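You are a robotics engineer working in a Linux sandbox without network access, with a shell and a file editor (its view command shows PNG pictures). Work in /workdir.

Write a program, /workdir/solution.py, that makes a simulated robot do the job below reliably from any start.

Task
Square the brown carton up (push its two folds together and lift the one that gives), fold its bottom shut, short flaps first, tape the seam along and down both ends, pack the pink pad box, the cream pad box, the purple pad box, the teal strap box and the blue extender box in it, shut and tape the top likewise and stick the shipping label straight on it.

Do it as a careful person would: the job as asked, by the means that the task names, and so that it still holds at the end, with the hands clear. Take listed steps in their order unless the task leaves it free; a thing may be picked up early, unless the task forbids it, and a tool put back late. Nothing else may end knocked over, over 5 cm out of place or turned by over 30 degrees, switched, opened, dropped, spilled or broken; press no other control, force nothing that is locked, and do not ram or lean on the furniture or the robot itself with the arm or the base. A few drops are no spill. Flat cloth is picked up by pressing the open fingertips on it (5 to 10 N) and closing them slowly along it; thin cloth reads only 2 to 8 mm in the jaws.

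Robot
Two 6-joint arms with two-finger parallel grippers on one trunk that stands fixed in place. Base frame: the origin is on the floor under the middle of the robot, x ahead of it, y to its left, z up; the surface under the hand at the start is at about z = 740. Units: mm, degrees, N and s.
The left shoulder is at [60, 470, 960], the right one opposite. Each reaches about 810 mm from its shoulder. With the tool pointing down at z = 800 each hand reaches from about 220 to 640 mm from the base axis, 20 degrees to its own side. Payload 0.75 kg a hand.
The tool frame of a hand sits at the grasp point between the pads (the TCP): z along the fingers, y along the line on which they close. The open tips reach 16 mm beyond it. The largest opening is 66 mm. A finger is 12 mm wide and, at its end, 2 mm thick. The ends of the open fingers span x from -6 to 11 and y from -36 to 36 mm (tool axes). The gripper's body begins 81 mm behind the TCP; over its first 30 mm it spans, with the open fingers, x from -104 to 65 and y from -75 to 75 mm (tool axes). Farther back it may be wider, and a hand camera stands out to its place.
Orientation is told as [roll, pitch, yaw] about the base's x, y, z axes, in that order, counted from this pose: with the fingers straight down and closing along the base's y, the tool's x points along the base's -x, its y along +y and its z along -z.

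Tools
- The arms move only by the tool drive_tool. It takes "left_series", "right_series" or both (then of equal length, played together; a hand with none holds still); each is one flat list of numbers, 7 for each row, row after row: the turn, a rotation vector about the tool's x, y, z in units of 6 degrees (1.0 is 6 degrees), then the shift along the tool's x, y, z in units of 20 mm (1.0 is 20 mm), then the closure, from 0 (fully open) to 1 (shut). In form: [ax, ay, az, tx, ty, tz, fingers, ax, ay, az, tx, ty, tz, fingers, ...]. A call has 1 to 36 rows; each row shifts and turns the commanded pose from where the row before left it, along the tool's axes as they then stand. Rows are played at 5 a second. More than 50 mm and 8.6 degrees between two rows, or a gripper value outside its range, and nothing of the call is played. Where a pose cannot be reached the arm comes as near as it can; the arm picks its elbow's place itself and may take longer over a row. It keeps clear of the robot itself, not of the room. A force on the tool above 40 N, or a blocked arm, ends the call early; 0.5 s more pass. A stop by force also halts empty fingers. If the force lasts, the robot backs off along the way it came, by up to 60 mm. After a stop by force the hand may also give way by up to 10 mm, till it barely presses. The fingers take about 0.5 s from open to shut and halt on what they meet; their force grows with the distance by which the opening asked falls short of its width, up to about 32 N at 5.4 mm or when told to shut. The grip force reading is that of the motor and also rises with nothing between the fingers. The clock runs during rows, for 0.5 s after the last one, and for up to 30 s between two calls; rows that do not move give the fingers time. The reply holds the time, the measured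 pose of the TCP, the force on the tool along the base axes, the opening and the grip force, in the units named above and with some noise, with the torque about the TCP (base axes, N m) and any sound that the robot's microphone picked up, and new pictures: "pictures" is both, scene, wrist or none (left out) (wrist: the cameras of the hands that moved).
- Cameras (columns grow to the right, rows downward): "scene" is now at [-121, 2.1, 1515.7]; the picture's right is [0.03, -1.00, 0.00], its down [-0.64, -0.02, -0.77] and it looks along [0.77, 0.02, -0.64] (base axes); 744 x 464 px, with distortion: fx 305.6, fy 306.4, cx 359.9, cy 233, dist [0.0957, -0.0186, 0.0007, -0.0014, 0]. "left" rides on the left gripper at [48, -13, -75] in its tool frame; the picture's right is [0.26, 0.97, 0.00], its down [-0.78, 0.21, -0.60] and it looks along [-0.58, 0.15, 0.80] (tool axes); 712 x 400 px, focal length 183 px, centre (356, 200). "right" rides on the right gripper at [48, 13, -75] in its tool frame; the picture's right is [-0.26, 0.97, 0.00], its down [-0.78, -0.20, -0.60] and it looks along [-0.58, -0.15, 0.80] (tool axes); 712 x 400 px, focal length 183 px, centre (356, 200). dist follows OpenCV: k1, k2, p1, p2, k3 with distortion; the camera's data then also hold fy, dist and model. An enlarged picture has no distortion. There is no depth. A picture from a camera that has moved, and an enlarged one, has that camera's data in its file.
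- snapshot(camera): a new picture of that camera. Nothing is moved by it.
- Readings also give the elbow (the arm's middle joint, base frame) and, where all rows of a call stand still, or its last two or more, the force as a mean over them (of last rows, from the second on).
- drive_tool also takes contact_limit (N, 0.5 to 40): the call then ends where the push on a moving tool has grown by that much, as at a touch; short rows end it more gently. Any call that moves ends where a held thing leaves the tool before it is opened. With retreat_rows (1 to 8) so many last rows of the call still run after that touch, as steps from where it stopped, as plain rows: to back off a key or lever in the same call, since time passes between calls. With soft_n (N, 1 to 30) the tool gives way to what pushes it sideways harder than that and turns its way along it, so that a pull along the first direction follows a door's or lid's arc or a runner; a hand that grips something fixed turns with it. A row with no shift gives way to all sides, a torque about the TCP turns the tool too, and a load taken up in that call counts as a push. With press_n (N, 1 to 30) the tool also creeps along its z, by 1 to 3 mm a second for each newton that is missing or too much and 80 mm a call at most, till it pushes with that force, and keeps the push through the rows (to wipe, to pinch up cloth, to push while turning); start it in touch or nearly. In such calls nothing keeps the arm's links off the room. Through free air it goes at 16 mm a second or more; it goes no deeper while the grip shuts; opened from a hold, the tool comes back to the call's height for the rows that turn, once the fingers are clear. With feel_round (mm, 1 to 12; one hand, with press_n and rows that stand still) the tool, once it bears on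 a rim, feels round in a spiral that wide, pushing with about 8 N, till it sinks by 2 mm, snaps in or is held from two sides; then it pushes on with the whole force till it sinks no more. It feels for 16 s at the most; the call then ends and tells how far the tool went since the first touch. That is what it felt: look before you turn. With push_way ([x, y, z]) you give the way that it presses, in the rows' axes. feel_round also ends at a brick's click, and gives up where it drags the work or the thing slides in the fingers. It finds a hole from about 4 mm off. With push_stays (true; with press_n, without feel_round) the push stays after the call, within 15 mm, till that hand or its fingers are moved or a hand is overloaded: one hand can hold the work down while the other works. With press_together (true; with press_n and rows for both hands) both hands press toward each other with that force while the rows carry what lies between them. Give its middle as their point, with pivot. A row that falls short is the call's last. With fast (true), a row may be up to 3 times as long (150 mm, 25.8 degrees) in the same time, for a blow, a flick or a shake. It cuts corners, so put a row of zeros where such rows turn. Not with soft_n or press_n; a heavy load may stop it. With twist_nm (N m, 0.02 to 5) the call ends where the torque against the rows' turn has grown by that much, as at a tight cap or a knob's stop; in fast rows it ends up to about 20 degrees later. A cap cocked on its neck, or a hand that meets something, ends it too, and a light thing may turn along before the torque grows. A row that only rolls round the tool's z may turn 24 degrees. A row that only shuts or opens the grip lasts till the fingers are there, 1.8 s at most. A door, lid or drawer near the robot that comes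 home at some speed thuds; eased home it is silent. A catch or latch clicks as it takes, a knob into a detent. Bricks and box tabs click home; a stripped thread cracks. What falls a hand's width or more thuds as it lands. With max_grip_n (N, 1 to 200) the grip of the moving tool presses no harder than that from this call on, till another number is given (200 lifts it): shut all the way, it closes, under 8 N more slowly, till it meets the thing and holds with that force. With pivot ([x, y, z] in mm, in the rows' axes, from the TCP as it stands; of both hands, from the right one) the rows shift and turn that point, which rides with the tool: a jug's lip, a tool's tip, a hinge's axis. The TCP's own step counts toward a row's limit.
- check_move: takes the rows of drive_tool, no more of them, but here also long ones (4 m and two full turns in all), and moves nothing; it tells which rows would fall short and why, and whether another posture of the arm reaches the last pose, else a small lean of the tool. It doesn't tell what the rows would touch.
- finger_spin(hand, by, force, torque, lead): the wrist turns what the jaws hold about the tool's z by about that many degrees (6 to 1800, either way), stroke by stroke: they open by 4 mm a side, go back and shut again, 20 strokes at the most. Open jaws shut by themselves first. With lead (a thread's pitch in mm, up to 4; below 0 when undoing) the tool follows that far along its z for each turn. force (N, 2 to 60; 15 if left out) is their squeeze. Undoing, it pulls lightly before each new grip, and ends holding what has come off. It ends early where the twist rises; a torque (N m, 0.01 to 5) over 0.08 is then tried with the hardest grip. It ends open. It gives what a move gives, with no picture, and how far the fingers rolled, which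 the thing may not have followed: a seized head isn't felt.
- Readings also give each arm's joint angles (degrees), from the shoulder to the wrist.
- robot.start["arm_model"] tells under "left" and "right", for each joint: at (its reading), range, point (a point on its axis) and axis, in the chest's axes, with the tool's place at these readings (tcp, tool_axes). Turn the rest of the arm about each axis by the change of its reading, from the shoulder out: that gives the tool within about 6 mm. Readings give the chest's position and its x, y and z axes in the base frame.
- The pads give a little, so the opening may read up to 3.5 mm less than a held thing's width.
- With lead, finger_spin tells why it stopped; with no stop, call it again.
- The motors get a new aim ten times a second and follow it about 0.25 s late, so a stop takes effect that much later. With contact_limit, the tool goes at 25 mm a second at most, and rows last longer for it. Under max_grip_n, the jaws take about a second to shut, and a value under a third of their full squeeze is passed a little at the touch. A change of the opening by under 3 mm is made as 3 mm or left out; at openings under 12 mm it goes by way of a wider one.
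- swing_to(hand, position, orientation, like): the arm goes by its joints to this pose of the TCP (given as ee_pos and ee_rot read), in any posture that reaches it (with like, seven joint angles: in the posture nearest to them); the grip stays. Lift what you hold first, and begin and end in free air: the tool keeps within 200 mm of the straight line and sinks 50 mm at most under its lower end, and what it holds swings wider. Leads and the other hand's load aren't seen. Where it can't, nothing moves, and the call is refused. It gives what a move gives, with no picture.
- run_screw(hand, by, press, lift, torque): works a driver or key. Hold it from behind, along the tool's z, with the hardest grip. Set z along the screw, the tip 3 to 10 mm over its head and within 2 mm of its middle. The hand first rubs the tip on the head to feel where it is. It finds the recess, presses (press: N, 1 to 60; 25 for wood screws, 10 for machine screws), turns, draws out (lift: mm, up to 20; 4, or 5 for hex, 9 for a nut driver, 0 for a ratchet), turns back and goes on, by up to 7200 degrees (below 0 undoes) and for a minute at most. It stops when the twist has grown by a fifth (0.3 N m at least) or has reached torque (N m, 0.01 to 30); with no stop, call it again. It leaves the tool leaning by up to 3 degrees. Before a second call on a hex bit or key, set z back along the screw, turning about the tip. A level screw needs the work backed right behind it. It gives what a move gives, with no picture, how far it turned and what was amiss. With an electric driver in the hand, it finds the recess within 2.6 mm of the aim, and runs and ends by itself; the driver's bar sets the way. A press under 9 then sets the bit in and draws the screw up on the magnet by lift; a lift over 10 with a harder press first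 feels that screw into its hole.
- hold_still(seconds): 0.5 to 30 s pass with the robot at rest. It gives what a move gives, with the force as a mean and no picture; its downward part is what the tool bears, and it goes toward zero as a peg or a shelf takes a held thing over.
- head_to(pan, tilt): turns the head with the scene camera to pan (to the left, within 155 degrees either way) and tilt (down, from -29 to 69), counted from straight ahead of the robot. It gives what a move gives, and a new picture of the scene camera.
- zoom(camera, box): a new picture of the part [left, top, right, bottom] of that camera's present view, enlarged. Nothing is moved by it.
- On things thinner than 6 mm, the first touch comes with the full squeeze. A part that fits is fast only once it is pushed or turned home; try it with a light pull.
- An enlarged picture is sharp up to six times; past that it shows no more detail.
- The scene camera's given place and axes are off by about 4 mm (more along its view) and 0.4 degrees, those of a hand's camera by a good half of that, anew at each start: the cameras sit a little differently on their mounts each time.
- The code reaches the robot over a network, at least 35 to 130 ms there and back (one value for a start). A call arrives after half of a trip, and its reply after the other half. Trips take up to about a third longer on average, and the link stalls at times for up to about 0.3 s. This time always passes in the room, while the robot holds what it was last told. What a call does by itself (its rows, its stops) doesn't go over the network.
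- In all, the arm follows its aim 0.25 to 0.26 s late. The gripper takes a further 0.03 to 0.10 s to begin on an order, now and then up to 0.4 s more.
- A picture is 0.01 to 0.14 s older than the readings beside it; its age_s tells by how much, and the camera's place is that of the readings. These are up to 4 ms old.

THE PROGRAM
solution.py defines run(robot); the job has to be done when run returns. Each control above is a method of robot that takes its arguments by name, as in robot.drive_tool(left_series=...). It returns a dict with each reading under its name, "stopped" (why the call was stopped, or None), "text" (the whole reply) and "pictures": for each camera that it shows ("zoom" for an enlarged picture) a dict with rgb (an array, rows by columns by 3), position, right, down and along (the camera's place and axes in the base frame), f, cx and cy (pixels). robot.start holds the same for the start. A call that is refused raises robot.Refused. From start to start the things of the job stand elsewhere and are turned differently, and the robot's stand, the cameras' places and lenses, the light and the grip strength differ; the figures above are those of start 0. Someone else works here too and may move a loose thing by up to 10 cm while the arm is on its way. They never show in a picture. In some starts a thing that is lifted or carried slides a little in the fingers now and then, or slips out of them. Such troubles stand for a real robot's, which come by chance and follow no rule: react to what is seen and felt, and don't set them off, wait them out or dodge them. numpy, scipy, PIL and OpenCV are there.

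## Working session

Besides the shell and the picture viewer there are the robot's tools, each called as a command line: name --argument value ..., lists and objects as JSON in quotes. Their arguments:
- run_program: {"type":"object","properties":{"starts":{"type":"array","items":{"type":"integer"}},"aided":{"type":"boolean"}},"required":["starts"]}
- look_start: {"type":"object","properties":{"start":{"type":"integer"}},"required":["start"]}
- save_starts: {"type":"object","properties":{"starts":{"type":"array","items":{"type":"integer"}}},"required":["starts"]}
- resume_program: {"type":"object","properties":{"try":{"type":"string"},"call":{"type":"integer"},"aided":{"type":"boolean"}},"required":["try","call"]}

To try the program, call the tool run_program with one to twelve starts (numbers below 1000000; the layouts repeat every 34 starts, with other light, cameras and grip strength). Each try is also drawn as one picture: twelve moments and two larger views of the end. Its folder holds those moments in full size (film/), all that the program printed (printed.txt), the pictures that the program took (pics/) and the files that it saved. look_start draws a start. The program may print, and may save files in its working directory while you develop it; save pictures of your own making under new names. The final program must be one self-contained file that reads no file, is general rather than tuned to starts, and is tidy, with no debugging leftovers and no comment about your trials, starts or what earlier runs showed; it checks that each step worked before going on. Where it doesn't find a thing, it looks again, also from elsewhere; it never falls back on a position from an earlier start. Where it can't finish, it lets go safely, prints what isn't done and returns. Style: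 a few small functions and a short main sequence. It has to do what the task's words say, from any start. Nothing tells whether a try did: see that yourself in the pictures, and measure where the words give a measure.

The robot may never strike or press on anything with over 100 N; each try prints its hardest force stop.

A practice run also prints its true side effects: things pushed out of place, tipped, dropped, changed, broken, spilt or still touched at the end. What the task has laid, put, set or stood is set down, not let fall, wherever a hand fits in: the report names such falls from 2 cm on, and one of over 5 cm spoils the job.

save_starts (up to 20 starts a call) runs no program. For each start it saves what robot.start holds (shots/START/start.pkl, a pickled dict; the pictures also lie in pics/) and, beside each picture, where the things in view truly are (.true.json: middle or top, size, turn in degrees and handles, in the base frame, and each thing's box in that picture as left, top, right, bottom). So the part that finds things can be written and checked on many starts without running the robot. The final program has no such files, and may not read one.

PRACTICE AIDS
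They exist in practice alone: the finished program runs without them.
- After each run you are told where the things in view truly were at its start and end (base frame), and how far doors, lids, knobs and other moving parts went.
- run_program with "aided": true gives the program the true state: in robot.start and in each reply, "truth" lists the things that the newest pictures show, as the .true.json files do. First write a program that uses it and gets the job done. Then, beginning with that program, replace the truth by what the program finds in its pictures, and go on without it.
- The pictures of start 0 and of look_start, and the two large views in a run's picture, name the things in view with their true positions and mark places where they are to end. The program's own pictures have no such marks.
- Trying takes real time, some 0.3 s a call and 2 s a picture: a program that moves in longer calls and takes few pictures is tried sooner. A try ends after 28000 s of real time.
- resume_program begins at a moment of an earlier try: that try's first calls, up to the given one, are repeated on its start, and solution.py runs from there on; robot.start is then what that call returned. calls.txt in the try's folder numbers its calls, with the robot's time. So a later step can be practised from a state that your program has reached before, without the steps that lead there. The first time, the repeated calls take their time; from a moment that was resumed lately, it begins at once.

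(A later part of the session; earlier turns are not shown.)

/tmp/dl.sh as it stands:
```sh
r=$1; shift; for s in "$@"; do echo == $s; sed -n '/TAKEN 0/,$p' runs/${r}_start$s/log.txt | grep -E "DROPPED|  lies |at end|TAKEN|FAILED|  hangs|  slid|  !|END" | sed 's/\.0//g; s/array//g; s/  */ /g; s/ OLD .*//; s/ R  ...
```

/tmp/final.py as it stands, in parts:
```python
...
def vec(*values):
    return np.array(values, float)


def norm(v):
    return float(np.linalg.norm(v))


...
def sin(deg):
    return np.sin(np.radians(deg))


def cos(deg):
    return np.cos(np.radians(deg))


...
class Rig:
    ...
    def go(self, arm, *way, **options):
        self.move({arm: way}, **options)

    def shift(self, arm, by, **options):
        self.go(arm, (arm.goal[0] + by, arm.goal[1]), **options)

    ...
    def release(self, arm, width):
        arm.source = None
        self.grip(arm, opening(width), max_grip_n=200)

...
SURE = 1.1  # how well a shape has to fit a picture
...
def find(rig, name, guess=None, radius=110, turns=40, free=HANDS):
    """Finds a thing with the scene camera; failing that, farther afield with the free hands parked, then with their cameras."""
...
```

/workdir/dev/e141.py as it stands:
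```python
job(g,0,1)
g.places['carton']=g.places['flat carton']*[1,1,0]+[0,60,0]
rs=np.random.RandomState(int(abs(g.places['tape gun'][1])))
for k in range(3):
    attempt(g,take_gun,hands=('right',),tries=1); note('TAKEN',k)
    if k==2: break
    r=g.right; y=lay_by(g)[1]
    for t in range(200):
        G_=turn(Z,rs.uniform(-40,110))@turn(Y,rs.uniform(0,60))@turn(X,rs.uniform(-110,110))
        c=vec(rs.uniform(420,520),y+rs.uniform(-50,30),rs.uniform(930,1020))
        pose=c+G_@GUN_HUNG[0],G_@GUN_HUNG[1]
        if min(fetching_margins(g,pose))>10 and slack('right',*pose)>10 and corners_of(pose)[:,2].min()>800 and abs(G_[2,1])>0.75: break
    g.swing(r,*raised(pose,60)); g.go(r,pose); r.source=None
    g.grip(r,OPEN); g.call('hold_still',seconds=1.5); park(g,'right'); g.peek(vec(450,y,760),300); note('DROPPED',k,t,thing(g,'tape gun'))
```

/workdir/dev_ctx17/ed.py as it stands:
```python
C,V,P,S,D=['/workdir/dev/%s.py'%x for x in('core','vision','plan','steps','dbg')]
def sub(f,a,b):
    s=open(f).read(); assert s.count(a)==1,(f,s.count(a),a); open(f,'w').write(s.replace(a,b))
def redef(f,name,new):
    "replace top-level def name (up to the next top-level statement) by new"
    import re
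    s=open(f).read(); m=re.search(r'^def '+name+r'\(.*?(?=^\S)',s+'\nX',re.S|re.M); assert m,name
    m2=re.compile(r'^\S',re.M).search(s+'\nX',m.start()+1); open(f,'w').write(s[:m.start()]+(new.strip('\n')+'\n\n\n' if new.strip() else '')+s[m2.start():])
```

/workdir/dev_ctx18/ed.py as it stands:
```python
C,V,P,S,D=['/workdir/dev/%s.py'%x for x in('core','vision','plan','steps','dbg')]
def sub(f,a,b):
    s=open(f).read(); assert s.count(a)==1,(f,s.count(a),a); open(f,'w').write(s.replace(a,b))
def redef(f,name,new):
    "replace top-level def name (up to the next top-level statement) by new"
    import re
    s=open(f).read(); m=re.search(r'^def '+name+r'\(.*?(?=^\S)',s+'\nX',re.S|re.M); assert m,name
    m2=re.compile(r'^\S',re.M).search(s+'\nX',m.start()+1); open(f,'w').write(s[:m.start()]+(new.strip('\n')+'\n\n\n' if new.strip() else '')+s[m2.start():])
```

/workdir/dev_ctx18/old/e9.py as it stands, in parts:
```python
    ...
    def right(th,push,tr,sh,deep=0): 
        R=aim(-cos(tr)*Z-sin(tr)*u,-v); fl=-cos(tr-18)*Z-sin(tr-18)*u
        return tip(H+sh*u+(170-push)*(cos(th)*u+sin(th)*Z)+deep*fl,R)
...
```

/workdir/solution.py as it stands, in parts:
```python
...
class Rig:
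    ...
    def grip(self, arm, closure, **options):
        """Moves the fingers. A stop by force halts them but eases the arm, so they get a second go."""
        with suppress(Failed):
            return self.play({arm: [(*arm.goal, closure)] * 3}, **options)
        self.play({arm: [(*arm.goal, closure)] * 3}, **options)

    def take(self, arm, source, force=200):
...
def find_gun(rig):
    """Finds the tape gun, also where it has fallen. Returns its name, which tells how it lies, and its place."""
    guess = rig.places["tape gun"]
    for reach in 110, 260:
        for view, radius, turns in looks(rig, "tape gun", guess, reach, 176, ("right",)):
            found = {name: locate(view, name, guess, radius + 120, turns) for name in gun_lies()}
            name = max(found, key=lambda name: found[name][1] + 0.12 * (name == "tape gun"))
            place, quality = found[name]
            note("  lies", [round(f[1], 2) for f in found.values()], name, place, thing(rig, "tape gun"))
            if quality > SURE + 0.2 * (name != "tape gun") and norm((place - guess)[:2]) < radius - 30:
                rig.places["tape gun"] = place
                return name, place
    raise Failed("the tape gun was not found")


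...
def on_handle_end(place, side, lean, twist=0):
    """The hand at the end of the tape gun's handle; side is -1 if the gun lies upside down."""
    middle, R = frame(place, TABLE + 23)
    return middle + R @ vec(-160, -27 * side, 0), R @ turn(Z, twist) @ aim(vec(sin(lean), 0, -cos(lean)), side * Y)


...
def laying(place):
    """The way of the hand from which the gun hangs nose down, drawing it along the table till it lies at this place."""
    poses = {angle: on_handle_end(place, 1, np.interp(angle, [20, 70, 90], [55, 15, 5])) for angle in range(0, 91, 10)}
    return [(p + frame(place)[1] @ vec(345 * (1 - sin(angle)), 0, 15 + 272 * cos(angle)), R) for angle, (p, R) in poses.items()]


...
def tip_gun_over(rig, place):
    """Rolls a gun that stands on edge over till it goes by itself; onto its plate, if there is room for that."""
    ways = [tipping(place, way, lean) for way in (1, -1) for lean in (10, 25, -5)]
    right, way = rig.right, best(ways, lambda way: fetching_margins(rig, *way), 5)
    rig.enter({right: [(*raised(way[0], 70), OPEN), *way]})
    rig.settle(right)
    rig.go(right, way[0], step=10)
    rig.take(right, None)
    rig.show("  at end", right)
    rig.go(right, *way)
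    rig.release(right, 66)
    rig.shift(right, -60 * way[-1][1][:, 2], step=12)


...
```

run_program --starts '[168,167,171,165]' --aided true

```text
start 168: the program ran to its end; ended at 194 s after 139 calls; force stops 0; side effects: none; picture: runs/116_start168/film.png
truly, at the start (base frame, mm): pink pad box middle [515.0, 173.0, 767.0], turned 2.0 degrees; brown carton inside top [392.0, -140.0, 828.0], turned -114.0 degrees; cream pad box middle [370.0, 173.0, 767.0], turned -3.0 degrees; purple pad box middle [560.0, 87.0, 767.0], turned 0.0 degrees; teal strap box middle [437.0, 87.0, 764.0], turned 3.0 degrees; blue extender box middle [325.0, 87.0, 764.0], turned -4.0 degrees; shipping label middle [698.0, -383.0, 815.0], turned -75.0 degrees; brown carton left bottom flap middle [365.0, -90.0, 749.0], turned to 0.0 degrees (shut 90.0, open 0.0); brown carton front bottom flap middle [347.0, -120.0, 742.0], turned to 0.0 degrees (shut 90.0, open 0.0); brown carton back bottom flap middle [277.0, -275.0, 752.0], turned to 0.0 degrees (shut 90.0, open 0.0); brown carton left wall middle [447.0, -127.0, 749.0], turned to 2.0 degrees (shut 90.0, open 0.0); goods board middle [445.0, 130.0, 744.0], turned -90.0 degrees; brown carton back wall middle [362.0, -313.0, 752.0], turned to 178.0 degrees (shut 90.0, open 0.0); brown carton left top flap middle [529.0, -164.0, 749.0], turned to 0.0 degrees (shut 90.0, open 0.0); brown carton front top flap middle [518.0, -197.0, 742.0], turned to 0.0 degrees (shut 90.0, open 0.0); brown carton back top flap middle [448.0, -352.0, 752.0], turned to 0.0 degrees (shut 90.0, open 0.0)
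truly, at the end (base frame, mm): brown carton middle [434.0, -175.0, 744.0], turned -116.0 degrees; pink pad box middle [515.0, 173.0, 767.0], turned 2.0 degrees; brown carton inside top [393.0, -157.0, 831.0], turned -116.0 degrees; cream pad box middle [370.0, 173.0, 767.0], turned -3.0 degrees; purple pad box middle [560.0, 87.0, 767.0], turned 0.0 degrees; teal strap box middle [437.0, 87.0, 764.0], turned 3.0 degrees; blue extender box middle [325.0, 87.0, 764.0], turned -4.0 degrees; shipping label middle [698.0, -383.0, 815.0], turned -75.0 degrees; brown carton right bottom flap middle [263.0, -320.0, 743.0], turned to 0.2 degrees (shut 90.0, open 0.0); brown carton back bottom flap middle [275.0, -287.0, 750.0], turned to 0.1 degrees (shut 90.0, open 0.0); brown carton back wall middle [359.0, -328.0, 751.0], turned to 178.0 degrees (shut 90.0, open 0.0); brown carton back top flap middle [443.0, -369.0, 750.0], turned to 0.4 degrees (shut 90.0, open 0.0)
truly, parts that move: brown carton left bottom flap turns from 90 (shut) to 0 (open) degrees: 0 at the start, 0 to 0 on the way, 0 at the end; brown carton front bottom flap turns from 90 (shut) to 0 (open) degrees: 0 at the start, 0 to 0 on the way, -0 at the end; brown carton back bottom flap turns from 90 (shut) to 0 (open) degrees: 0 at the start, 0 to 0.1 on the way, 0.1 at the end; brown carton left wall turns from 90 (shut) to 0 (open) degrees: 2 at the start, 2 to 2 on the way, 2 at the end; brown carton back wall turns from 90 (shut) to 0 (open) degrees: 178 at the start, 178 to 178 on the way, 178 at the end; brown carton left top flap turns from 90 (shut) to 0 (open) degrees: 0 at the start, 0 to 0 on the way, 0 at the end; brown carton front top flap turns from 90 (shut) to 0 (open) degrees: 0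 at the start, 0 to 0.1 on the way, 0.1 at the end; brown carton back top flap turns from 90 (shut) to 0 (open) degrees: 0 at the start, 0 to 0.4 on the way, 0.4 at the end
take_gun: a move was cut short: out of reach
EXC Failed('take_gun did not work')

start 167: the program ran to its end; ended at 255 s after 183 calls; force stops 0; side effects: order gun is still touched; picture: runs/116_start167/film.png
truly, at the start (base frame, mm): brown carton middle [423.0, -13.0, 742.0], turned -83.0 degrees; pink pad box middle [515.0, 273.0, 767.0], turned 2.0 degrees; brown carton inside top [379.0, -19.0, 828.0], turned -83.0 degrees; cream pad box middle [370.0, 273.0, 767.0], turned -3.0 degrees; purple pad box middle [560.0, 187.0, 767.0], turned 0.0 degrees; teal strap box middle [437.0, 187.0, 764.0], turned 3.0 degrees; blue extender box middle [325.0, 187.0, 764.0], turned -4.0 degrees; shipping label middle [695.0, -305.0, 815.0], turned -86.0 degrees; goods board middle [445.0, 230.0, 744.0], turned -90.0 degrees; brown carton front bottom flap middle [330.0, -25.0, 742.0], turned to 0.0 degrees (shut 90.0, open 0.0); brown carton left bottom flap middle [330.0, 11.0, 749.0], turned to 0.0 degrees (shut 90.0, open 0.0); brown carton back bottom flap middle [351.0, -193.0, 752.0], turned to 0.0 degrees (shut 90.0, open 0.0); brown carton left wall middle [419.0, 22.0, 749.0], turned to 2.0 degrees (shut 90.0, open 0.0); brown carton left top flap middle [508.0, 33.0, 749.0], turned to 0.0 degrees (shut 90.0, open 0.0); brown carton back wall middle [444.0, -182.0, 752.0], turned to 178.0 degrees (shut 90.0, open 0.0); brown carton front top flap middle [517.0, -2.0, 742.0], turned to 0.0 degrees (shut 90.0, open 0.0)
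truly, at the end (base frame, mm): pink pad box middle [515.0, 273.0, 767.0], turned 2.0 degrees; brown carton inside top [379.0, -19.0, 828.0], turned -83.0 degrees; cream pad box middle [370.0, 273.0, 767.0], turned -3.0 degrees; purple pad box middle [560.0, 187.0, 767.0], turned 0.0 degrees; teal strap box middle [437.0, 187.0, 764.0], turned 3.0 degrees; blue extender box middle [325.0, 187.0, 764.0], turned -4.0 degrees; shipping label middle [695.0, -305.0, 815.0], turned -86.0 degrees; red tape gun middle [495.0, -557.0, 1021.0], turned -2.0 degrees
truly, parts that move: brown carton front bottom flap turns from 90 (shut) to 0 (open) degrees: 0 at the start, 0 to 0 on the way, 0 at the end; brown carton left bottom flap turns from 90 (shut) to 0 (open) degrees: 0 at the start, 0 to 0 on the way, 0 at the end; brown carton back bottom flap turns from 90 (shut) to 0 (open) degrees: 0 at the start, 0 to 0 on the way, 0 at the end; brown carton left wall turns from 90 (shut) to 0 (open) degrees: 2 at the start, 2 to 2 on the way, 2 at the end; brown carton left top flap turns from 90 (shut) to 0 (open) degrees: 0 at the start, 0 to 0 on the way, 0 at the end; brown carton back wall turns from 90 (shut) to 0 (open) degrees: 178 at the start, 178 to 178 on the way, 178 at the end; brown carton front top flap turns from 90 (shut) to 0 (open) degrees: 0 at the start, 0 to 0 on the way, 0 at the end; brown carton right bottom flap turns from 90 (shut) to 0 (open) degrees: -0 at the start, -0 to -0 on the way, -0 at the end

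start 171: the program ran to its end; ended at 209 s after 157 calls; force stops 0; side effects: none; picture: runs/116_start171/film.png
truly, at the start (base frame, mm): brown carton middle [406.0, 25.0, 742.0], turned -87.0 degrees; pink pad box middle [510.0, 335.0, 767.0], turned 0.0 degrees; brown carton inside top [361.0, 23.0, 828.0], turned -87.0 degrees; cream pad box middle [365.0, 339.0, 767.0], turned -5.0 degrees; purple pad box middle [553.0, 247.0, 767.0], turned -2.0 degrees; teal strap box middle [430.0, 251.0, 764.0], turned 1.0 degrees; blue extender box middle [318.0, 254.0, 764.0], turned -6.0 degrees; shipping label middle [678.0, -259.0, 815.0], turned -103.0 degrees; goods board middle [439.0, 294.0, 744.0], turned -92.0 degrees; brown carton front bottom flap middle [312.0, 20.0, 742.0], turned to 0.0 degrees (shut 90.0, open 0.0); brown carton back bottom flap middle [322.0, -150.0, 752.0], turned to 0.0 degrees (shut 90.0, open 0.0); brown carton left bottom flap middle [314.0, 55.0, 749.0], turned to 0.0 degrees (shut 90.0, open 0.0); brown carton back wall middle [415.0, -144.0, 752.0], turned to 178.0 degrees (shut 90.0, open 0.0); brown carton left wall middle [404.0, 60.0, 749.0], turned to 2.0 degrees (shut 90.0, open 0.0); brown carton front top flap middle [499.0, 31.0, 742.0], turned to 0.0 degrees (shut 90.0, open 0.0); brown carton back top flap middle [509.0, -139.0, 752.0], turned to 0.0 degrees (shut 90.0, open 0.0)
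truly, at the end (base frame, mm): pink pad box middle [510.0, 335.0, 767.0], turned 0.0 degrees; brown carton inside top [361.0, 23.0, 828.0], turned -87.0 degrees; cream pad box middle [365.0, 339.0, 767.0], turned -5.0 degrees; purple pad box middle [553.0, 247.0, 767.0], turned -2.0 degrees; teal strap box middle [430.0, 251.0, 764.0], turned 1.0 degrees; blue extender box middle [318.0, 254.0, 764.0], turned -6.0 degrees; shipping label middle [678.0, -259.0, 815.0], turned -103.0 degrees; red tape gun middle [421.0, -476.0, 767.0], turned 66.0 degrees; goods board middle [439.0, 294.0, 744.0], turned -92.0 degrees; brown carton back bottom flap middle [322.0, -150.0, 752.0], turned to 0.0 degrees (shut 90.0, open 0.0)
truly, parts that move: brown carton front bottom flap turns from 90 (shut) to 0 (open) degrees: 0 at the start, 0 to 0 on the way, 0 at the end; brown carton back bottom flap turns from 90 (shut) to 0 (open) degrees: 0 at the start, 0 to 0 on the way, 0 at the end; brown carton left bottom flap turns from 90 (shut) to 0 (open) degrees: 0 at the start, 0 to 0 on the way, 0 at the end; brown carton back wall turns from 90 (shut) to 0 (open) degrees: 178 at the start, 178 to 178 on the way, 178 at the end; brown carton left wall turns from 90 (shut) to 0 (open) degrees: 2 at the start, 2 to 2 on the way, 2 at the end; brown carton front top flap turns from 90 (shut) to 0 (open) degrees: 0 at the start, 0 to 0 on the way, 0 at the end; brown carton back top flap turns from 90 (shut) to 0 (open) degrees: 0 at the start, 0 to 0 on the way, 0 at the end; brown carton right bottom flap turns from 90 (shut) to 0 (open) degrees: -0 at the start, -0 to -0 on the way, -0 at the end
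take_gun: a move was cut short: stopped in row 7 (right hand): the held thing left the tool; the commanded pose is now the measured one
EXC Failed('take_gun did not work')

start 165: the program ran to its end; ended at 206 s after 156 calls; force stops 1, the hardest at 40 N; side effects: order gun is still touched; picture: runs/116_start165/film.png
truly, at the start (base frame, mm): pink pad box middle [513.0, 255.0, 767.0], turned 3.0 degrees; brown carton inside top [429.0, -87.0, 828.0], turned -87.0 degrees; cream pad box middle [368.0, 252.0, 767.0], turned -2.0 degrees; purple pad box middle [559.0, 170.0, 767.0], turned 1.0 degrees; teal strap box middle [436.0, 168.0, 764.0], turned 4.0 degrees; blue extender box middle [324.0, 165.0, 764.0], turned -3.0 degrees; shipping label middle [683.0, -275.0, 815.0], turned -98.0 degrees; brown carton left bottom flap middle [381.0, -55.0, 749.0], turned to 0.0 degrees (shut 90.0, open 0.0); brown carton front bottom flap middle [380.0, -90.0, 742.0], turned to 0.0 degrees (shut 90.0, open 0.0); brown carton back bottom flap middle [390.0, -260.0, 752.0], turned to 0.0 degrees (shut 90.0, open 0.0); brown carton left wall middle [471.0, -50.0, 749.0], turned to 2.0 degrees (shut 90.0, open 0.0); brown carton back wall middle [483.0, -254.0, 752.0], turned to 178.0 degrees (shut 90.0, open 0.0); goods board middle [444.0, 211.0, 744.0], turned -89.0 degrees; brown carton left top flap middle [561.0, -44.0, 749.0], turned to 0.0 degrees (shut 90.0, open 0.0); brown carton front top flap middle [567.0, -79.0, 742.0], turned to 0.0 degrees (shut 90.0, open 0.0); brown carton back top flap middle [577.0, -249.0, 752.0], turned to 0.0 degrees (shut 90.0, open 0.0)
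truly, at the end (base frame, mm): pink pad box middle [513.0, 255.0, 767.0], turned 3.0 degrees; brown carton inside top [429.0, -87.0, 828.0], turned -87.0 degrees; cream pad box middle [368.0, 252.0, 767.0], turned -2.0 degrees; purple pad box middle [559.0, 170.0, 767.0], turned 1.0 degrees; teal strap box middle [436.0, 168.0, 764.0], turned 4.0 degrees; blue extender box middle [324.0, 165.0, 764.0], turned -3.0 degrees; shipping label middle [683.0, -275.0, 815.0], turned -98.0 degrees; red tape gun middle [275.0, -443.0, 804.0], turned -21.0 degrees; brown carton right bottom flap middle [396.0, -295.0, 745.0], turned to -0.0 degrees (shut 90.0, open 0.0); brown carton back bottom flap middle [390.0, -260.0, 752.0], turned to 0.0 degrees (shut 90.0, open 0.0)
truly, parts that move: brown carton left bottom flap turns from 90 (shut) to 0 (open) degrees: 0 at the start, 0 to 0 on the way, 0 at the end; brown carton front bottom flap turns from 90 (shut) to 0 (open) degrees: 0 at the start, 0 to 0 on the way, 0 at the end; brown carton back bottom flap turns from 90 (shut) to 0 (open) degrees: 0 at the start, 0 to 0 on the way, 0 at the end; brown carton left wall turns from 90 (shut) to 0 (open) degrees: 2 at the start, 2 to 2 on the way, 2 at the end; brown carton back wall turns from 90 (shut) to 0 (open) degrees: 178 at the start, 178 to 178 on the way, 178 at the end; brown carton left top flap turns from 90 (shut) to 0 (open) degrees: 0 at the start, 0 to 0 on the way, 0 at the end; brown carton front top flap turns from 90 (shut) to 0 (open) degrees: 0 at the start, 0 to 0 on the way, 0 at the end; brown carton back top flap turns from 90 (shut) to 0 (open) degrees: 0 at the start, 0 to 0 on the way, 0 at the end
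take_gun: a move was cut short: stopped in row 9 (right hand): the force on the tool passed its limit at 40 N (the readings are from after the stop); the commanded pose is now the measured one
EXC Failed('take_gun did not work')
```

```bash
cd /workdir; bash /tmp/dl.sh 116 168 167 171 165
```

```text
== 168
[59] TAKEN 0 | 
[63] ! drive_tool ['heard: thud'] | [68] DROPPED 0 24 | [69]  upturned gun [ 562 -477 3] | [70]  upturned gun [ 563 -476 3] | [77] at end | [79] hangs 111 | [85] hangs 60 | [92]  tape gun [ 475 -561 1] y 1 tilt 0 | [107] TAKEN 1 | 
[112] ! drive_tool ['heard: thud'] | [117] DROPPED 1 1 [495, -576, 789] yaw 90 tilt 90 | [118]  gun on edge, plate first [ 410 -458 127] y 90 tilt 90 | [119]  gun on edge [ 411 -457 127] y 90 tilt 90 | [122]  gun on edge [ 498 -540 89] y 90 tilt 90 | [129] at end | [130] ! drive_tool ['right hand out of reach, approached as far as the arm can: row 8 | [130] FAILED take_gun a move was cut short: out of reach C [434, -175, 742] -116 tilt | 

== 167
[61] TAKEN 0 | 
[65] ! drive_tool ['heard: thud'] | [71] DROPPED 0 16 | [72]  tape gun [ 509 -550 61] | [73]  tape gun [ 509 -551 61] | [76]  tape gun [ 510 -551 61 ] | [81]  tape gun [ 510 -550 60] | [82]  tape gun [ 510 -552 61] | [89] slid | [96]  tape gun [ 508 -512 34] | [104] slid | [111]  tape gun [ 508 -475 35] y 35 tilt 0 | [118] at end | [120] hangs 75 | [124] hangs 71 | [131]  tape gun [ 483 -563 3] y 3 tilt 0 | [148] TAKEN 1 | 
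[152] ! drive_tool ['heard: thud'] | [157] DROPPED 1 11 | [158]  tape gun [ 534 -592 28] | [164] slid | [170]  tape gun [ 533 -551 -2] | [183] TAKEN 2 | 

== 171
[61] TAKEN 0 | 
[69] DROPPED 0 17 | [70]  tape gun [ 518 -624 18] | [71]  tape gun [ 517 -628 16] | [74]  tape gun [ 513 -632 16 ] | [79]  tape gun [ 509 -632 17] | [80]  tape gun [ 518 -630 16 ] | [81]  tape gun [ 519 -629 16 ] | [88] slid | [94]  tape gun [ 519 -587 -12] | [112] TAKEN 1 | 
[117] ! drive_tool ['heard: thud'] | [122] DROPPED 1 21 [463, -508, 789] yaw 46 tilt 90 | [123]  gun on edge [ 495 -485 46] y 46 tilt 90 | [124]  gun on edge [ 495 -485 46] y 46 tilt 90 | [132] at end | [138]  upturned gun [ 457 -443 62] y 68 tilt 176 | [146] at end | [147] ! drive_tool ['stopped in row 7 (right hand): the held thing left the tool; the | [147] FAILED take_gun a move was cut short: stopped in row 7 (right hand): the held t | 

== 165
[65] TAKEN 0 | 
[73] ! swing_to ['heard: thud'] | [76] DROPPED 0 4 [395, -583, 769] yaw 63 tilt 0 | [77]  tape gun [ 412 -543 63] y 63 tilt 0 | [78]  tape gun [ 412 -544 63] y 63 tilt 0 | [85] slid | [92]  tape gun [ 413 -501 34] y 33 tilt 0 | [100] at end | [102] hangs 81 | [106] hangs 76 | [113]  tape gun [ 489 -566 -0 ] | [125] TAKEN 1 | 
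[132] ! swing_to ['heard: thud'] | [134] DROPPED 1 20 [269, -443, 805] yaw -21 tilt 151 | [135]  gun on edge, plate first [ 376 -434 4] y -21 tilt 151 | [136]  gun on edge, plate first [ 368 -434 2] y -21 tilt 151 | [139]  gun on edge [ 698 -437 -176 ] y -21 tilt 151 | [144]  tape gun [ 534 -369 8 ] y -21 tilt 151 | [145]  gun on edge, plate first [ 371 -433 2] y -21 tilt 151 | [146]  gun on edge, plate first [ 371 -432 3] y -21 tilt 151 | [148] ! drive_tool ['stopped in row 9  at 40 N  | [148] FAILED take_gun a move was cut short: stopped in row 9  at 40 N  | 
```

```bash
cd /workdir; cat > /tmp/ed7.py <<'E'
exec(open('dev/ed.py').read())
sub(V,'    for reach in 110, 260:','    for reach in 110, 260, 110:')
sub(V,'''            if quality > SURE + 0.2 * (name != "tape gun") and norm((place - guess)[:2]) < radius - 30:
                rig.places["tape gun"] = place
                return name, place
''','''            if quality > SURE + 0.2 * (name != "tape gun"):
                if norm((place - guess)[:2]) < radius - 30:
                    rig.places["tape gun"] = place
                    return name, place
                guess = place  # it is at the rim of the picture, so look again
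                break
''')
sub(S,'''    rig.go(right, *way)
    rig.release(right, 66)
    rig.shift(right, -60 * way[-1][1][:, 2], step=12)''','''    with suppress(Failed):
        rig.go(right, *way)
    rig.release(right, 66)
    rig.shift(right, -60 * right.goal[1][:, 2], step=12)''')
sub(P,'vec(-160, -27 * side, 0)','vec(-152, -27 * side, 0)')
sub(P,'vec(345 * (1 - sin(angle)), 0, 15 + 272 * cos(angle))','vec(337 * (1 - sin(angle)), 0, 15 + 264 * cos(angle))')
E
python3 /tmp/ed7.py; python3 dev/final.py; python3 -m pyflakes solution.py 2>&1 | head; awk 'length>140' solution.py | wc -l; wc -l solution.py; grep -n "note(\|ck(\|show(\|truth" solution.py | grep -v "slack(\|block(\|stack(\|pack(" | head; cp solution.py final_v3.py; cp -r dev dev_ctx18b
sed -n '/^def slide_gun/,/^def take_gun/p' solution.py
```

```text
unused top: set()
unused attrs: set() set()
unused in play {'rows'}
2009 lines; 0 over 140; longest 140
python3.13: No module named pyflakes
0
2008 solution.py
1382:    rig.move({arm: [back(arm, 8, 0), back(arm, 20, 35)] for arm in rig.arms.values()}, step=5)
def slide_gun(rig, place, goal):
    """Draws the tape gun to another place under the fingertips."""
    ways = [[on_roll(at, yaw, lean) for at in (place, goal)] for lean in (0, 15, -15) for yaw in range(-180, 180, 45)]
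    right, (start, end) = rig.right, best(ways, lambda way: fetching_margins(rig, *way), 15)
    if comfort("right", [start]) < 0:
        raise Failed("the tape gun is out of reach")
    rig.enter({right: [raised(start, 30), start, end]})
    rig.go(right, start, step=8)
    rig.bear(right, 12)
    rig.go(right, *(between(start, end, share) for share in np.linspace(0, 1, 13)), step=10)
    rig.bear(right, 0)


def tip_gun_over(rig, place):
    """Rolls a gun that stands on edge over till it goes by itself; onto its plate, if there is room for that."""
    ways = [tipping(place, way, lean) for way in (1, -1) for lean in (10, 25, -5)]
    right, way = rig.right, best(ways, lambda way: fetching_margins(rig, *way), 5)
    rig.enter({right: [(*raised(way[0], 70), OPEN), *way]})
    rig.settle(right)
    rig.go(right, way[0], step=10)
    rig.take(right, None)
    with suppress(Failed):
        rig.go(right, *way)
    rig.release(right, 66)
    rig.shift(right, -60 * right.goal[1][:, 2], step=12)


def hang_gun(rig, pose):
    """Lifts the tape gun by the end of its handle, so that it swings down, and lays it right side up in its lay-by."""
    right, place = rig.right, lay_by(rig) * vec(1, 1, 0)
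    rig.enter({right: [(*raised(pose, 45), OPEN), pose, raised(pose, 300)]})
    rig.settle(right)
    rig.go(right, pose, step=8)
    rig.take(right, None)
    if right.width < 12:
        raise Failed("the tape gun is not in the hand")
    rig.go(right, raised(pose, 300), step=12)
    rig.places["tape gun"] = place
    for _ in range(5):
        with suppress(Failed):
            rig.enter({right: laying(place)})
            rig.go(right, *laying(place), step=12)
            break
    rig.release(right, 60)
    rig.go(right, raised(right.goal, 50), step=12)


def gun_at_hand(rig):
    """The place of the tape gun, after it has been laid right if it had fallen over or where the hand has no room for it."""
    for _ in range(6):
        name, place = find_gun(rig)
        usual = rig.gun_home is None or min(apart(place, rig.gun_home), apart(place, lay_by(rig))) < 40
        if name == "tape gun" and (usual or min(fetching_margins(rig, on_gun(place), behind_gun(place))) > 0):
            return place
        if "on edge" in name:
            tip_gun_over(rig, place)
        else:
            goal, pose = hanging_choice(rig, place, 1 if name == "tape gun" else -1)
            if apart(goal, place):
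                slide_gun(rig, place, goal)
            else:
                hang_gun(rig, pose)
        park(rig, "right")
    raise Failed("the tape gun cannot be got at")


def take_gun(rig):
```

```bash
cd /workdir; ls runs | tail -3; cmp solution.py final_v3.py && cat > /tmp/ed8.py <<'E'
exec(open('dev/ed.py').read())
sub(S,'''    for _ in range(6):
        name, place = find_gun(rig)
        usual = rig.gun_home is None or min(''','''    if rig.gun_home is None:
        return find(rig, "tape gun", free=("right",))
    for _ in range(6):
        name, place = find_gun(rig)
        usual = min(''')
E
python3 /tmp/ed8.py; python3 dev/final.py; cp solution.py final_v3.py; python3 -c "import solution"; sed -n '/^def gun_at_hand/,/^def take_gun/p' solution.py | head -12
```

```text
116_start167
116_start168
116_start171
unused top: set()
unused attrs: set() set()
unused in play {'rows'}
2011 lines; 0 over 140; longest 140
def gun_at_hand(rig):
    """The place of the tape gun, after it has been laid right if it had fallen over or where the hand has no room for it."""
    if rig.gun_home is None:
        return find(rig, "tape gun", free=("right",))
    for _ in range(6):
        name, place = find_gun(rig)
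        usual = min(apart(place, rig.gun_home), apart(place, lay_by(rig))) < 40
        if name == "tape gun" and (usual or min(fetching_margins(rig, on_gun(place), behind_gun(place))) > 0):
            return place
        if "on edge" in name:
            tip_gun_over(rig, place)
        else:
```

run_program --starts '[168,171,174,175,176,177,178,179,180,181,182,183]'

```text
start 168: the program ran to its end; ended at 1266 s after 868 calls; force stops 0; side effects: none; picture: runs/117_start168/film.png
truly, at the start (base frame, mm): pink pad box middle [515.0, 173.0, 767.0], turned 2.0 degrees; brown carton inside top [392.0, -140.0, 828.0], turned -114.0 degrees; cream pad box middle [370.0, 173.0, 767.0], turned -3.0 degrees; purple pad box middle [560.0, 87.0, 767.0], turned 0.0 degrees; teal strap box middle [437.0, 87.0, 764.0], turned 3.0 degrees; blue extender box middle [325.0, 87.0, 764.0], turned -4.0 degrees; shipping label middle [698.0, -383.0, 815.0], turned -75.0 degrees; brown carton left bottom flap middle [365.0, -90.0, 749.0], turned to 0.0 degrees (shut 90.0, open 0.0); brown carton front bottom flap middle [347.0, -120.0, 742.0], turned to 0.0 degrees (shut 90.0, open 0.0); brown carton back bottom flap middle [277.0, -275.0, 752.0], turned to 0.0 degrees (shut 90.0, open 0.0); brown carton left wall middle [447.0, -127.0, 749.0], turned to 2.0 degrees (shut 90.0, open 0.0); goods board middle [445.0, 130.0, 744.0], turned -90.0 degrees; brown carton back wall middle [362.0, -313.0, 752.0], turned to 178.0 degrees (shut 90.0, open 0.0); brown carton left top flap middle [529.0, -164.0, 749.0], turned to 0.0 degrees (shut 90.0, open 0.0); brown carton front top flap middle [518.0, -197.0, 742.0], turned to 0.0 degrees (shut 90.0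, open 0.0); brown carton back top flap middle [448.0, -352.0, 752.0], turned to 0.0 degrees (shut 90.0, open 0.0)
truly, at the end (base frame, mm): brown carton middle [478.0, -198.0, 792.0], turned -76.0 degrees; shipping label middle [353.0, -225.0, 845.0], turned 14.0 degrees; brown carton back top flap middle [351.0, -225.0, 843.0], turned to 90.0 degrees (shut 90.0, open 0.0); brown carton right top flap middle [415.0, -293.0, 839.0], turned to 89.9 degrees (shut 90.0, open 0.0); brown carton back wall middle [309.0, -236.0, 792.0], turned to 88.4 degrees (shut 90.0, open 0.0); brown carton right wall middle [424.0, -335.0, 792.0], turned to 91.6 degrees (shut 90.0, open 0.0); brown carton front top flap middle [437.0, -208.0, 843.0], turned to 90.1 degrees (shut 90.0, open 0.0); brown carton left top flap middle [373.0, -141.0, 839.0], turned to 89.9 degrees (shut 90.0, open 0.0); red tape gun middle [447.0, -556.0, 769.0], turned 7.0 degrees
truly, parts that move: brown carton left bottom flap turns from 90 (shut) to 0 (open) degrees: 0 at the start, 0 to 97.1 on the way, 89.7 at the end; brown carton front bottom flap turns from 90 (shut) to 0 (open) degrees: 0 at the start, 0 to 90.3 on the way, 90 at the end; brown carton back bottom flap turns from 90 (shut) to 0 (open) degrees: 0 at the start, 0 to 90.3 on the way, 90 at the end; brown carton left wall turns from 90 (shut) to 0 (open) degrees: 2 at the start, 2 to 135 on the way, 91.6 at the end; brown carton back wall turns from 90 (shut) to 0 (open) degrees: 178 at the start, 45 to 178 on the way, 88.4 at the end; brown carton left top flap turns from 90 (shut) to 0 (open) degrees: 0 at the start, -1.9 to 90.6 on the way, 89.9 at the end; brown carton front top flap turns from 90 (shut) to 0 (open) degrees: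 0 at the start, -0.2 to 90.3 on the way, 90.1 at the end; brown carton back top flap turns from 90 (shut) to 0 (open) degrees: 0 at the start, -0.3 to 90.3 on the way, 90 at the end

start 171: the program ran to its end; ended at 1256 s after 872 calls; force stops 5, the hardest at 40 N; side effects: none; picture: runs/117_start171/film.png
truly, at the start (base frame, mm): brown carton middle [406.0, 25.0, 742.0], turned -87.0 degrees; pink pad box middle [510.0, 335.0, 767.0], turned 0.0 degrees; brown carton inside top [361.0, 23.0, 828.0], turned -87.0 degrees; cream pad box middle [365.0, 339.0, 767.0], turned -5.0 degrees; purple pad box middle [553.0, 247.0, 767.0], turned -2.0 degrees; teal strap box middle [430.0, 251.0, 764.0], turned 1.0 degrees; blue extender box middle [318.0, 254.0, 764.0], turned -6.0 degrees; shipping label middle [678.0, -259.0, 815.0], turned -103.0 degrees; goods board middle [439.0, 294.0, 744.0], turned -92.0 degrees; brown carton front bottom flap middle [312.0, 20.0, 742.0], turned to 0.0 degrees (shut 90.0, open 0.0); brown carton back bottom flap middle [322.0, -150.0, 752.0], turned to 0.0 degrees (shut 90.0, open 0.0); brown carton left bottom flap middle [314.0, 55.0, 749.0], turned to 0.0 degrees (shut 90.0, open 0.0); brown carton back wall middle [415.0, -144.0, 752.0], turned to 178.0 degrees (shut 90.0, open 0.0); brown carton left wall middle [404.0, 60.0, 749.0], turned to 2.0 degrees (shut 90.0, open 0.0); brown carton front top flap middle [499.0, 31.0, 742.0], turned to 0.0 degrees (shut 90.0, open 0.0); brown carton back top flap middle [509.0, -139.0, 752.0], turned to 0.0 degrees (shut 90.0, open 0.0)
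truly, at the end (base frame, mm): brown carton middle [484.0, -133.0, 792.0], turned -71.0 degrees; shipping label middle [359.0, -171.0, 846.0], turned 19.0 degrees; brown carton back top flap middle [358.0, -169.0, 844.0], turned to 89.1 degrees (shut 90.0, open 0.0); brown carton right top flap middle [427.0, -232.0, 839.0], turned to 89.7 degrees (shut 90.0, open 0.0); brown carton back wall middle [317.0, -183.0, 792.0], turned to 88.0 degrees (shut 90.0, open 0.0); brown carton right wall middle [439.0, -274.0, 792.0], turned to 92.0 degrees (shut 90.0, open 0.0); red tape gun middle [433.0, -372.0, 769.0], turned 3.0 degrees; brown carton front top flap middle [443.0, -147.0, 844.0], turned to 89.3 degrees (shut 90.0, open 0.0); goods board middle [439.0, 294.0, 744.0], turned -92.0 degrees; brown carton left top flap middle [374.0, -84.0, 839.0], turned to 89.7 degrees (shut 90.0, open 0.0)
truly, parts that move: brown carton front bottom flap turns from 90 (shut) to 0 (open) degrees: 0 at the start, 0 to 90.3 on the way, 90 at the end; brown carton back bottom flap turns from 90 (shut) to 0 (open) degrees: 0 at the start, 0 to 90.3 on the way, 90 at the end; brown carton left bottom flap turns from 90 (shut) to 0 (open) degrees: 0 at the start, 0 to 96.1 on the way, 89.7 at the end; brown carton back wall turns from 90 (shut) to 0 (open) degrees: 178 at the start, 45 to 178 on the way, 88 at the end; brown carton left wall turns from 90 (shut) to 0 (open) degrees: 2 at the start, 2 to 135 on the way, 92 at the end; brown carton front top flap turns from 90 (shut) to 0 (open) degrees: 0 at the start, 0 to 90.3 on the way, 89.3 at the end; brown carton back top flap turns from 90 (shut) to 0 (open) degrees: 0 at the start, -0.6 to 90.3 on the way, 89.1 at the end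; brown carton right bottom flap turns from 90 (shut) to 0 (open) degrees: -0 at the start, -0 to 102.3 on the way, 89.7 at the end

start 174: the program ran to its end; ended at 1278 s after 868 calls; force stops 0; side effects: none; picture: runs/117_start174/film.png
truly, at the start (base frame, mm): brown carton middle [444.0, -70.0, 742.0], turned -79.0 degrees; pink pad box middle [419.0, 142.0, 767.0], turned 179.0 degrees; brown carton inside top [400.0, -78.0, 828.0], turned -79.0 degrees; cream pad box middle [563.0, 134.0, 767.0], turned 173.0 degrees; purple pad box middle [379.0, 231.0, 767.0], turned 176.0 degrees; teal strap box middle [502.0, 223.0, 764.0], turned 179.0 degrees; blue extender box middle [613.0, 217.0, 764.0], turned 172.0 degrees; shipping label middle [688.0, -292.0, 815.0], turned -105.0 degrees; brown carton left bottom flap middle [349.0, -52.0, 749.0], turned to 0.0 degrees (shut 90.0, open 0.0); brown carton front bottom flap middle [352.0, -88.0, 742.0], turned to 0.0 degrees (shut 90.0, open 0.0); brown carton left wall middle [437.0, -35.0, 749.0], turned to 2.0 degrees (shut 90.0, open 0.0); brown carton back bottom flap middle [384.0, -254.0, 752.0], turned to 0.0 degrees (shut 90.0, open 0.0); brown carton back wall middle [476.0, -237.0, 752.0], turned to 178.0 degrees (shut 90.0, open 0.0); goods board middle [491.0, 181.0, 744.0], turned 86.0 degrees; brown carton left top flap middle [525.0, -18.0, 749.0], turned to 0.0 degrees (shut 90.0, open 0.0); brown carton front top flap middle [536.0, -52.0, 742.0], turned to 0.0 degrees (shut 90.0, open 0.0)
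truly, at the end (base frame, mm): brown carton middle [481.0, -185.0, 792.0], turned -73.0 degrees; shipping label middle [356.0, -217.0, 845.0], turned 17.0 degrees; brown carton back top flap middle [355.0, -218.0, 843.0], turned to 90.1 degrees (shut 90.0, open 0.0); brown carton right top flap middle [422.0, -283.0, 839.0], turned to 89.9 degrees (shut 90.0, open 0.0); brown carton back wall middle [314.0, -230.0, 792.0], turned to 88.0 degrees (shut 90.0, open 0.0); brown carton right wall middle [433.0, -324.0, 792.0], turned to 92.0 degrees (shut 90.0, open 0.0); brown carton front top flap middle [440.0, -198.0, 843.0], turned to 90.1 degrees (shut 90.0, open 0.0); brown carton left top flap middle [373.0, -133.0, 839.0], turned to 89.9 degrees (shut 90.0, open 0.0); red tape gun middle [440.0, -468.0, 769.0], turned 20.0 degrees
truly, parts that move: brown carton left bottom flap turns from 90 (shut) to 0 (open) degrees: 0 at the start, 0 to 95.9 on the way, 89.7 at the end; brown carton front bottom flap turns from 90 (shut) to 0 (open) degrees: 0 at the start, 0 to 90.3 on the way, 90 at the end; brown carton left wall turns from 90 (shut) to 0 (open) degrees: 2 at the start, 2 to 135 on the way, 92 at the end; brown carton back bottom flap turns from 90 (shut) to 0 (open) degrees: 0 at the start, 0 to 90.3 on the way, 90 at the end; brown carton back wall turns from 90 (shut) to 0 (open) degrees: 178 at the start, 45 to 178 on the way, 88 at the end; brown carton left top flap turns from 90 (shut) to 0 (open) degrees: 0 at the start, -1.6 to 93.7 on the way, 89.9 at the end; brown carton front top flap turns from 90 (shut) to 0 (open) degrees: 0 at the start, -1.3 to 90.3 on the way, 90.1 at the end; brown carton right bottom flap turns from 90 (shut) to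 0 (open) degrees: -0 at the start, -0 to 102.5 on the way, 89.7 at the end

start 175: the program ran to its end; ended at 1188 s after 854 calls; force stops 0; side effects: none; picture: runs/117_start175/film.png
truly, at the start (base frame, mm): brown carton middle [427.0, -69.0, 742.0], turned -77.0 degrees; pink pad box middle [396.0, 121.0, 767.0], turned -177.0 degrees; brown carton inside top [383.0, -79.0, 828.0], turned -77.0 degrees; cream pad box middle [541.0, 123.0, 767.0], turned 178.0 degrees; purple pad box middle [350.0, 206.0, 767.0], turned -179.0 degrees; teal strap box middle [473.0, 208.0, 764.0], turned -176.0 degrees; blue extender box middle [584.0, 210.0, 764.0], turned 177.0 degrees; shipping label middle [717.0, -289.0, 815.0], turned -70.0 degrees; brown carton front bottom flap middle [335.0, -90.0, 742.0], turned to 0.0 degrees (shut 90.0, open 0.0); brown carton back bottom flap middle [372.0, -256.0, 752.0], turned to 0.0 degrees (shut 90.0, open 0.0); brown carton back wall middle [464.0, -235.0, 752.0], turned to 178.0 degrees (shut 90.0, open 0.0); brown carton left bottom flap middle [331.0, -55.0, 749.0], turned to 0.0 degrees (shut 90.0, open 0.0); brown carton left wall middle [419.0, -35.0, 749.0], turned to 2.0 degrees (shut 90.0, open 0.0); goods board middle [465.0, 165.0, 744.0], turned 91.0 degrees; brown carton front top flap middle [518.0, -49.0, 742.0], turned to 0.0 degrees (shut 90.0, open 0.0); brown carton left top flap middle [507.0, -15.0, 749.0], turned to 0.0 degrees (shut 90.0, open 0.0)
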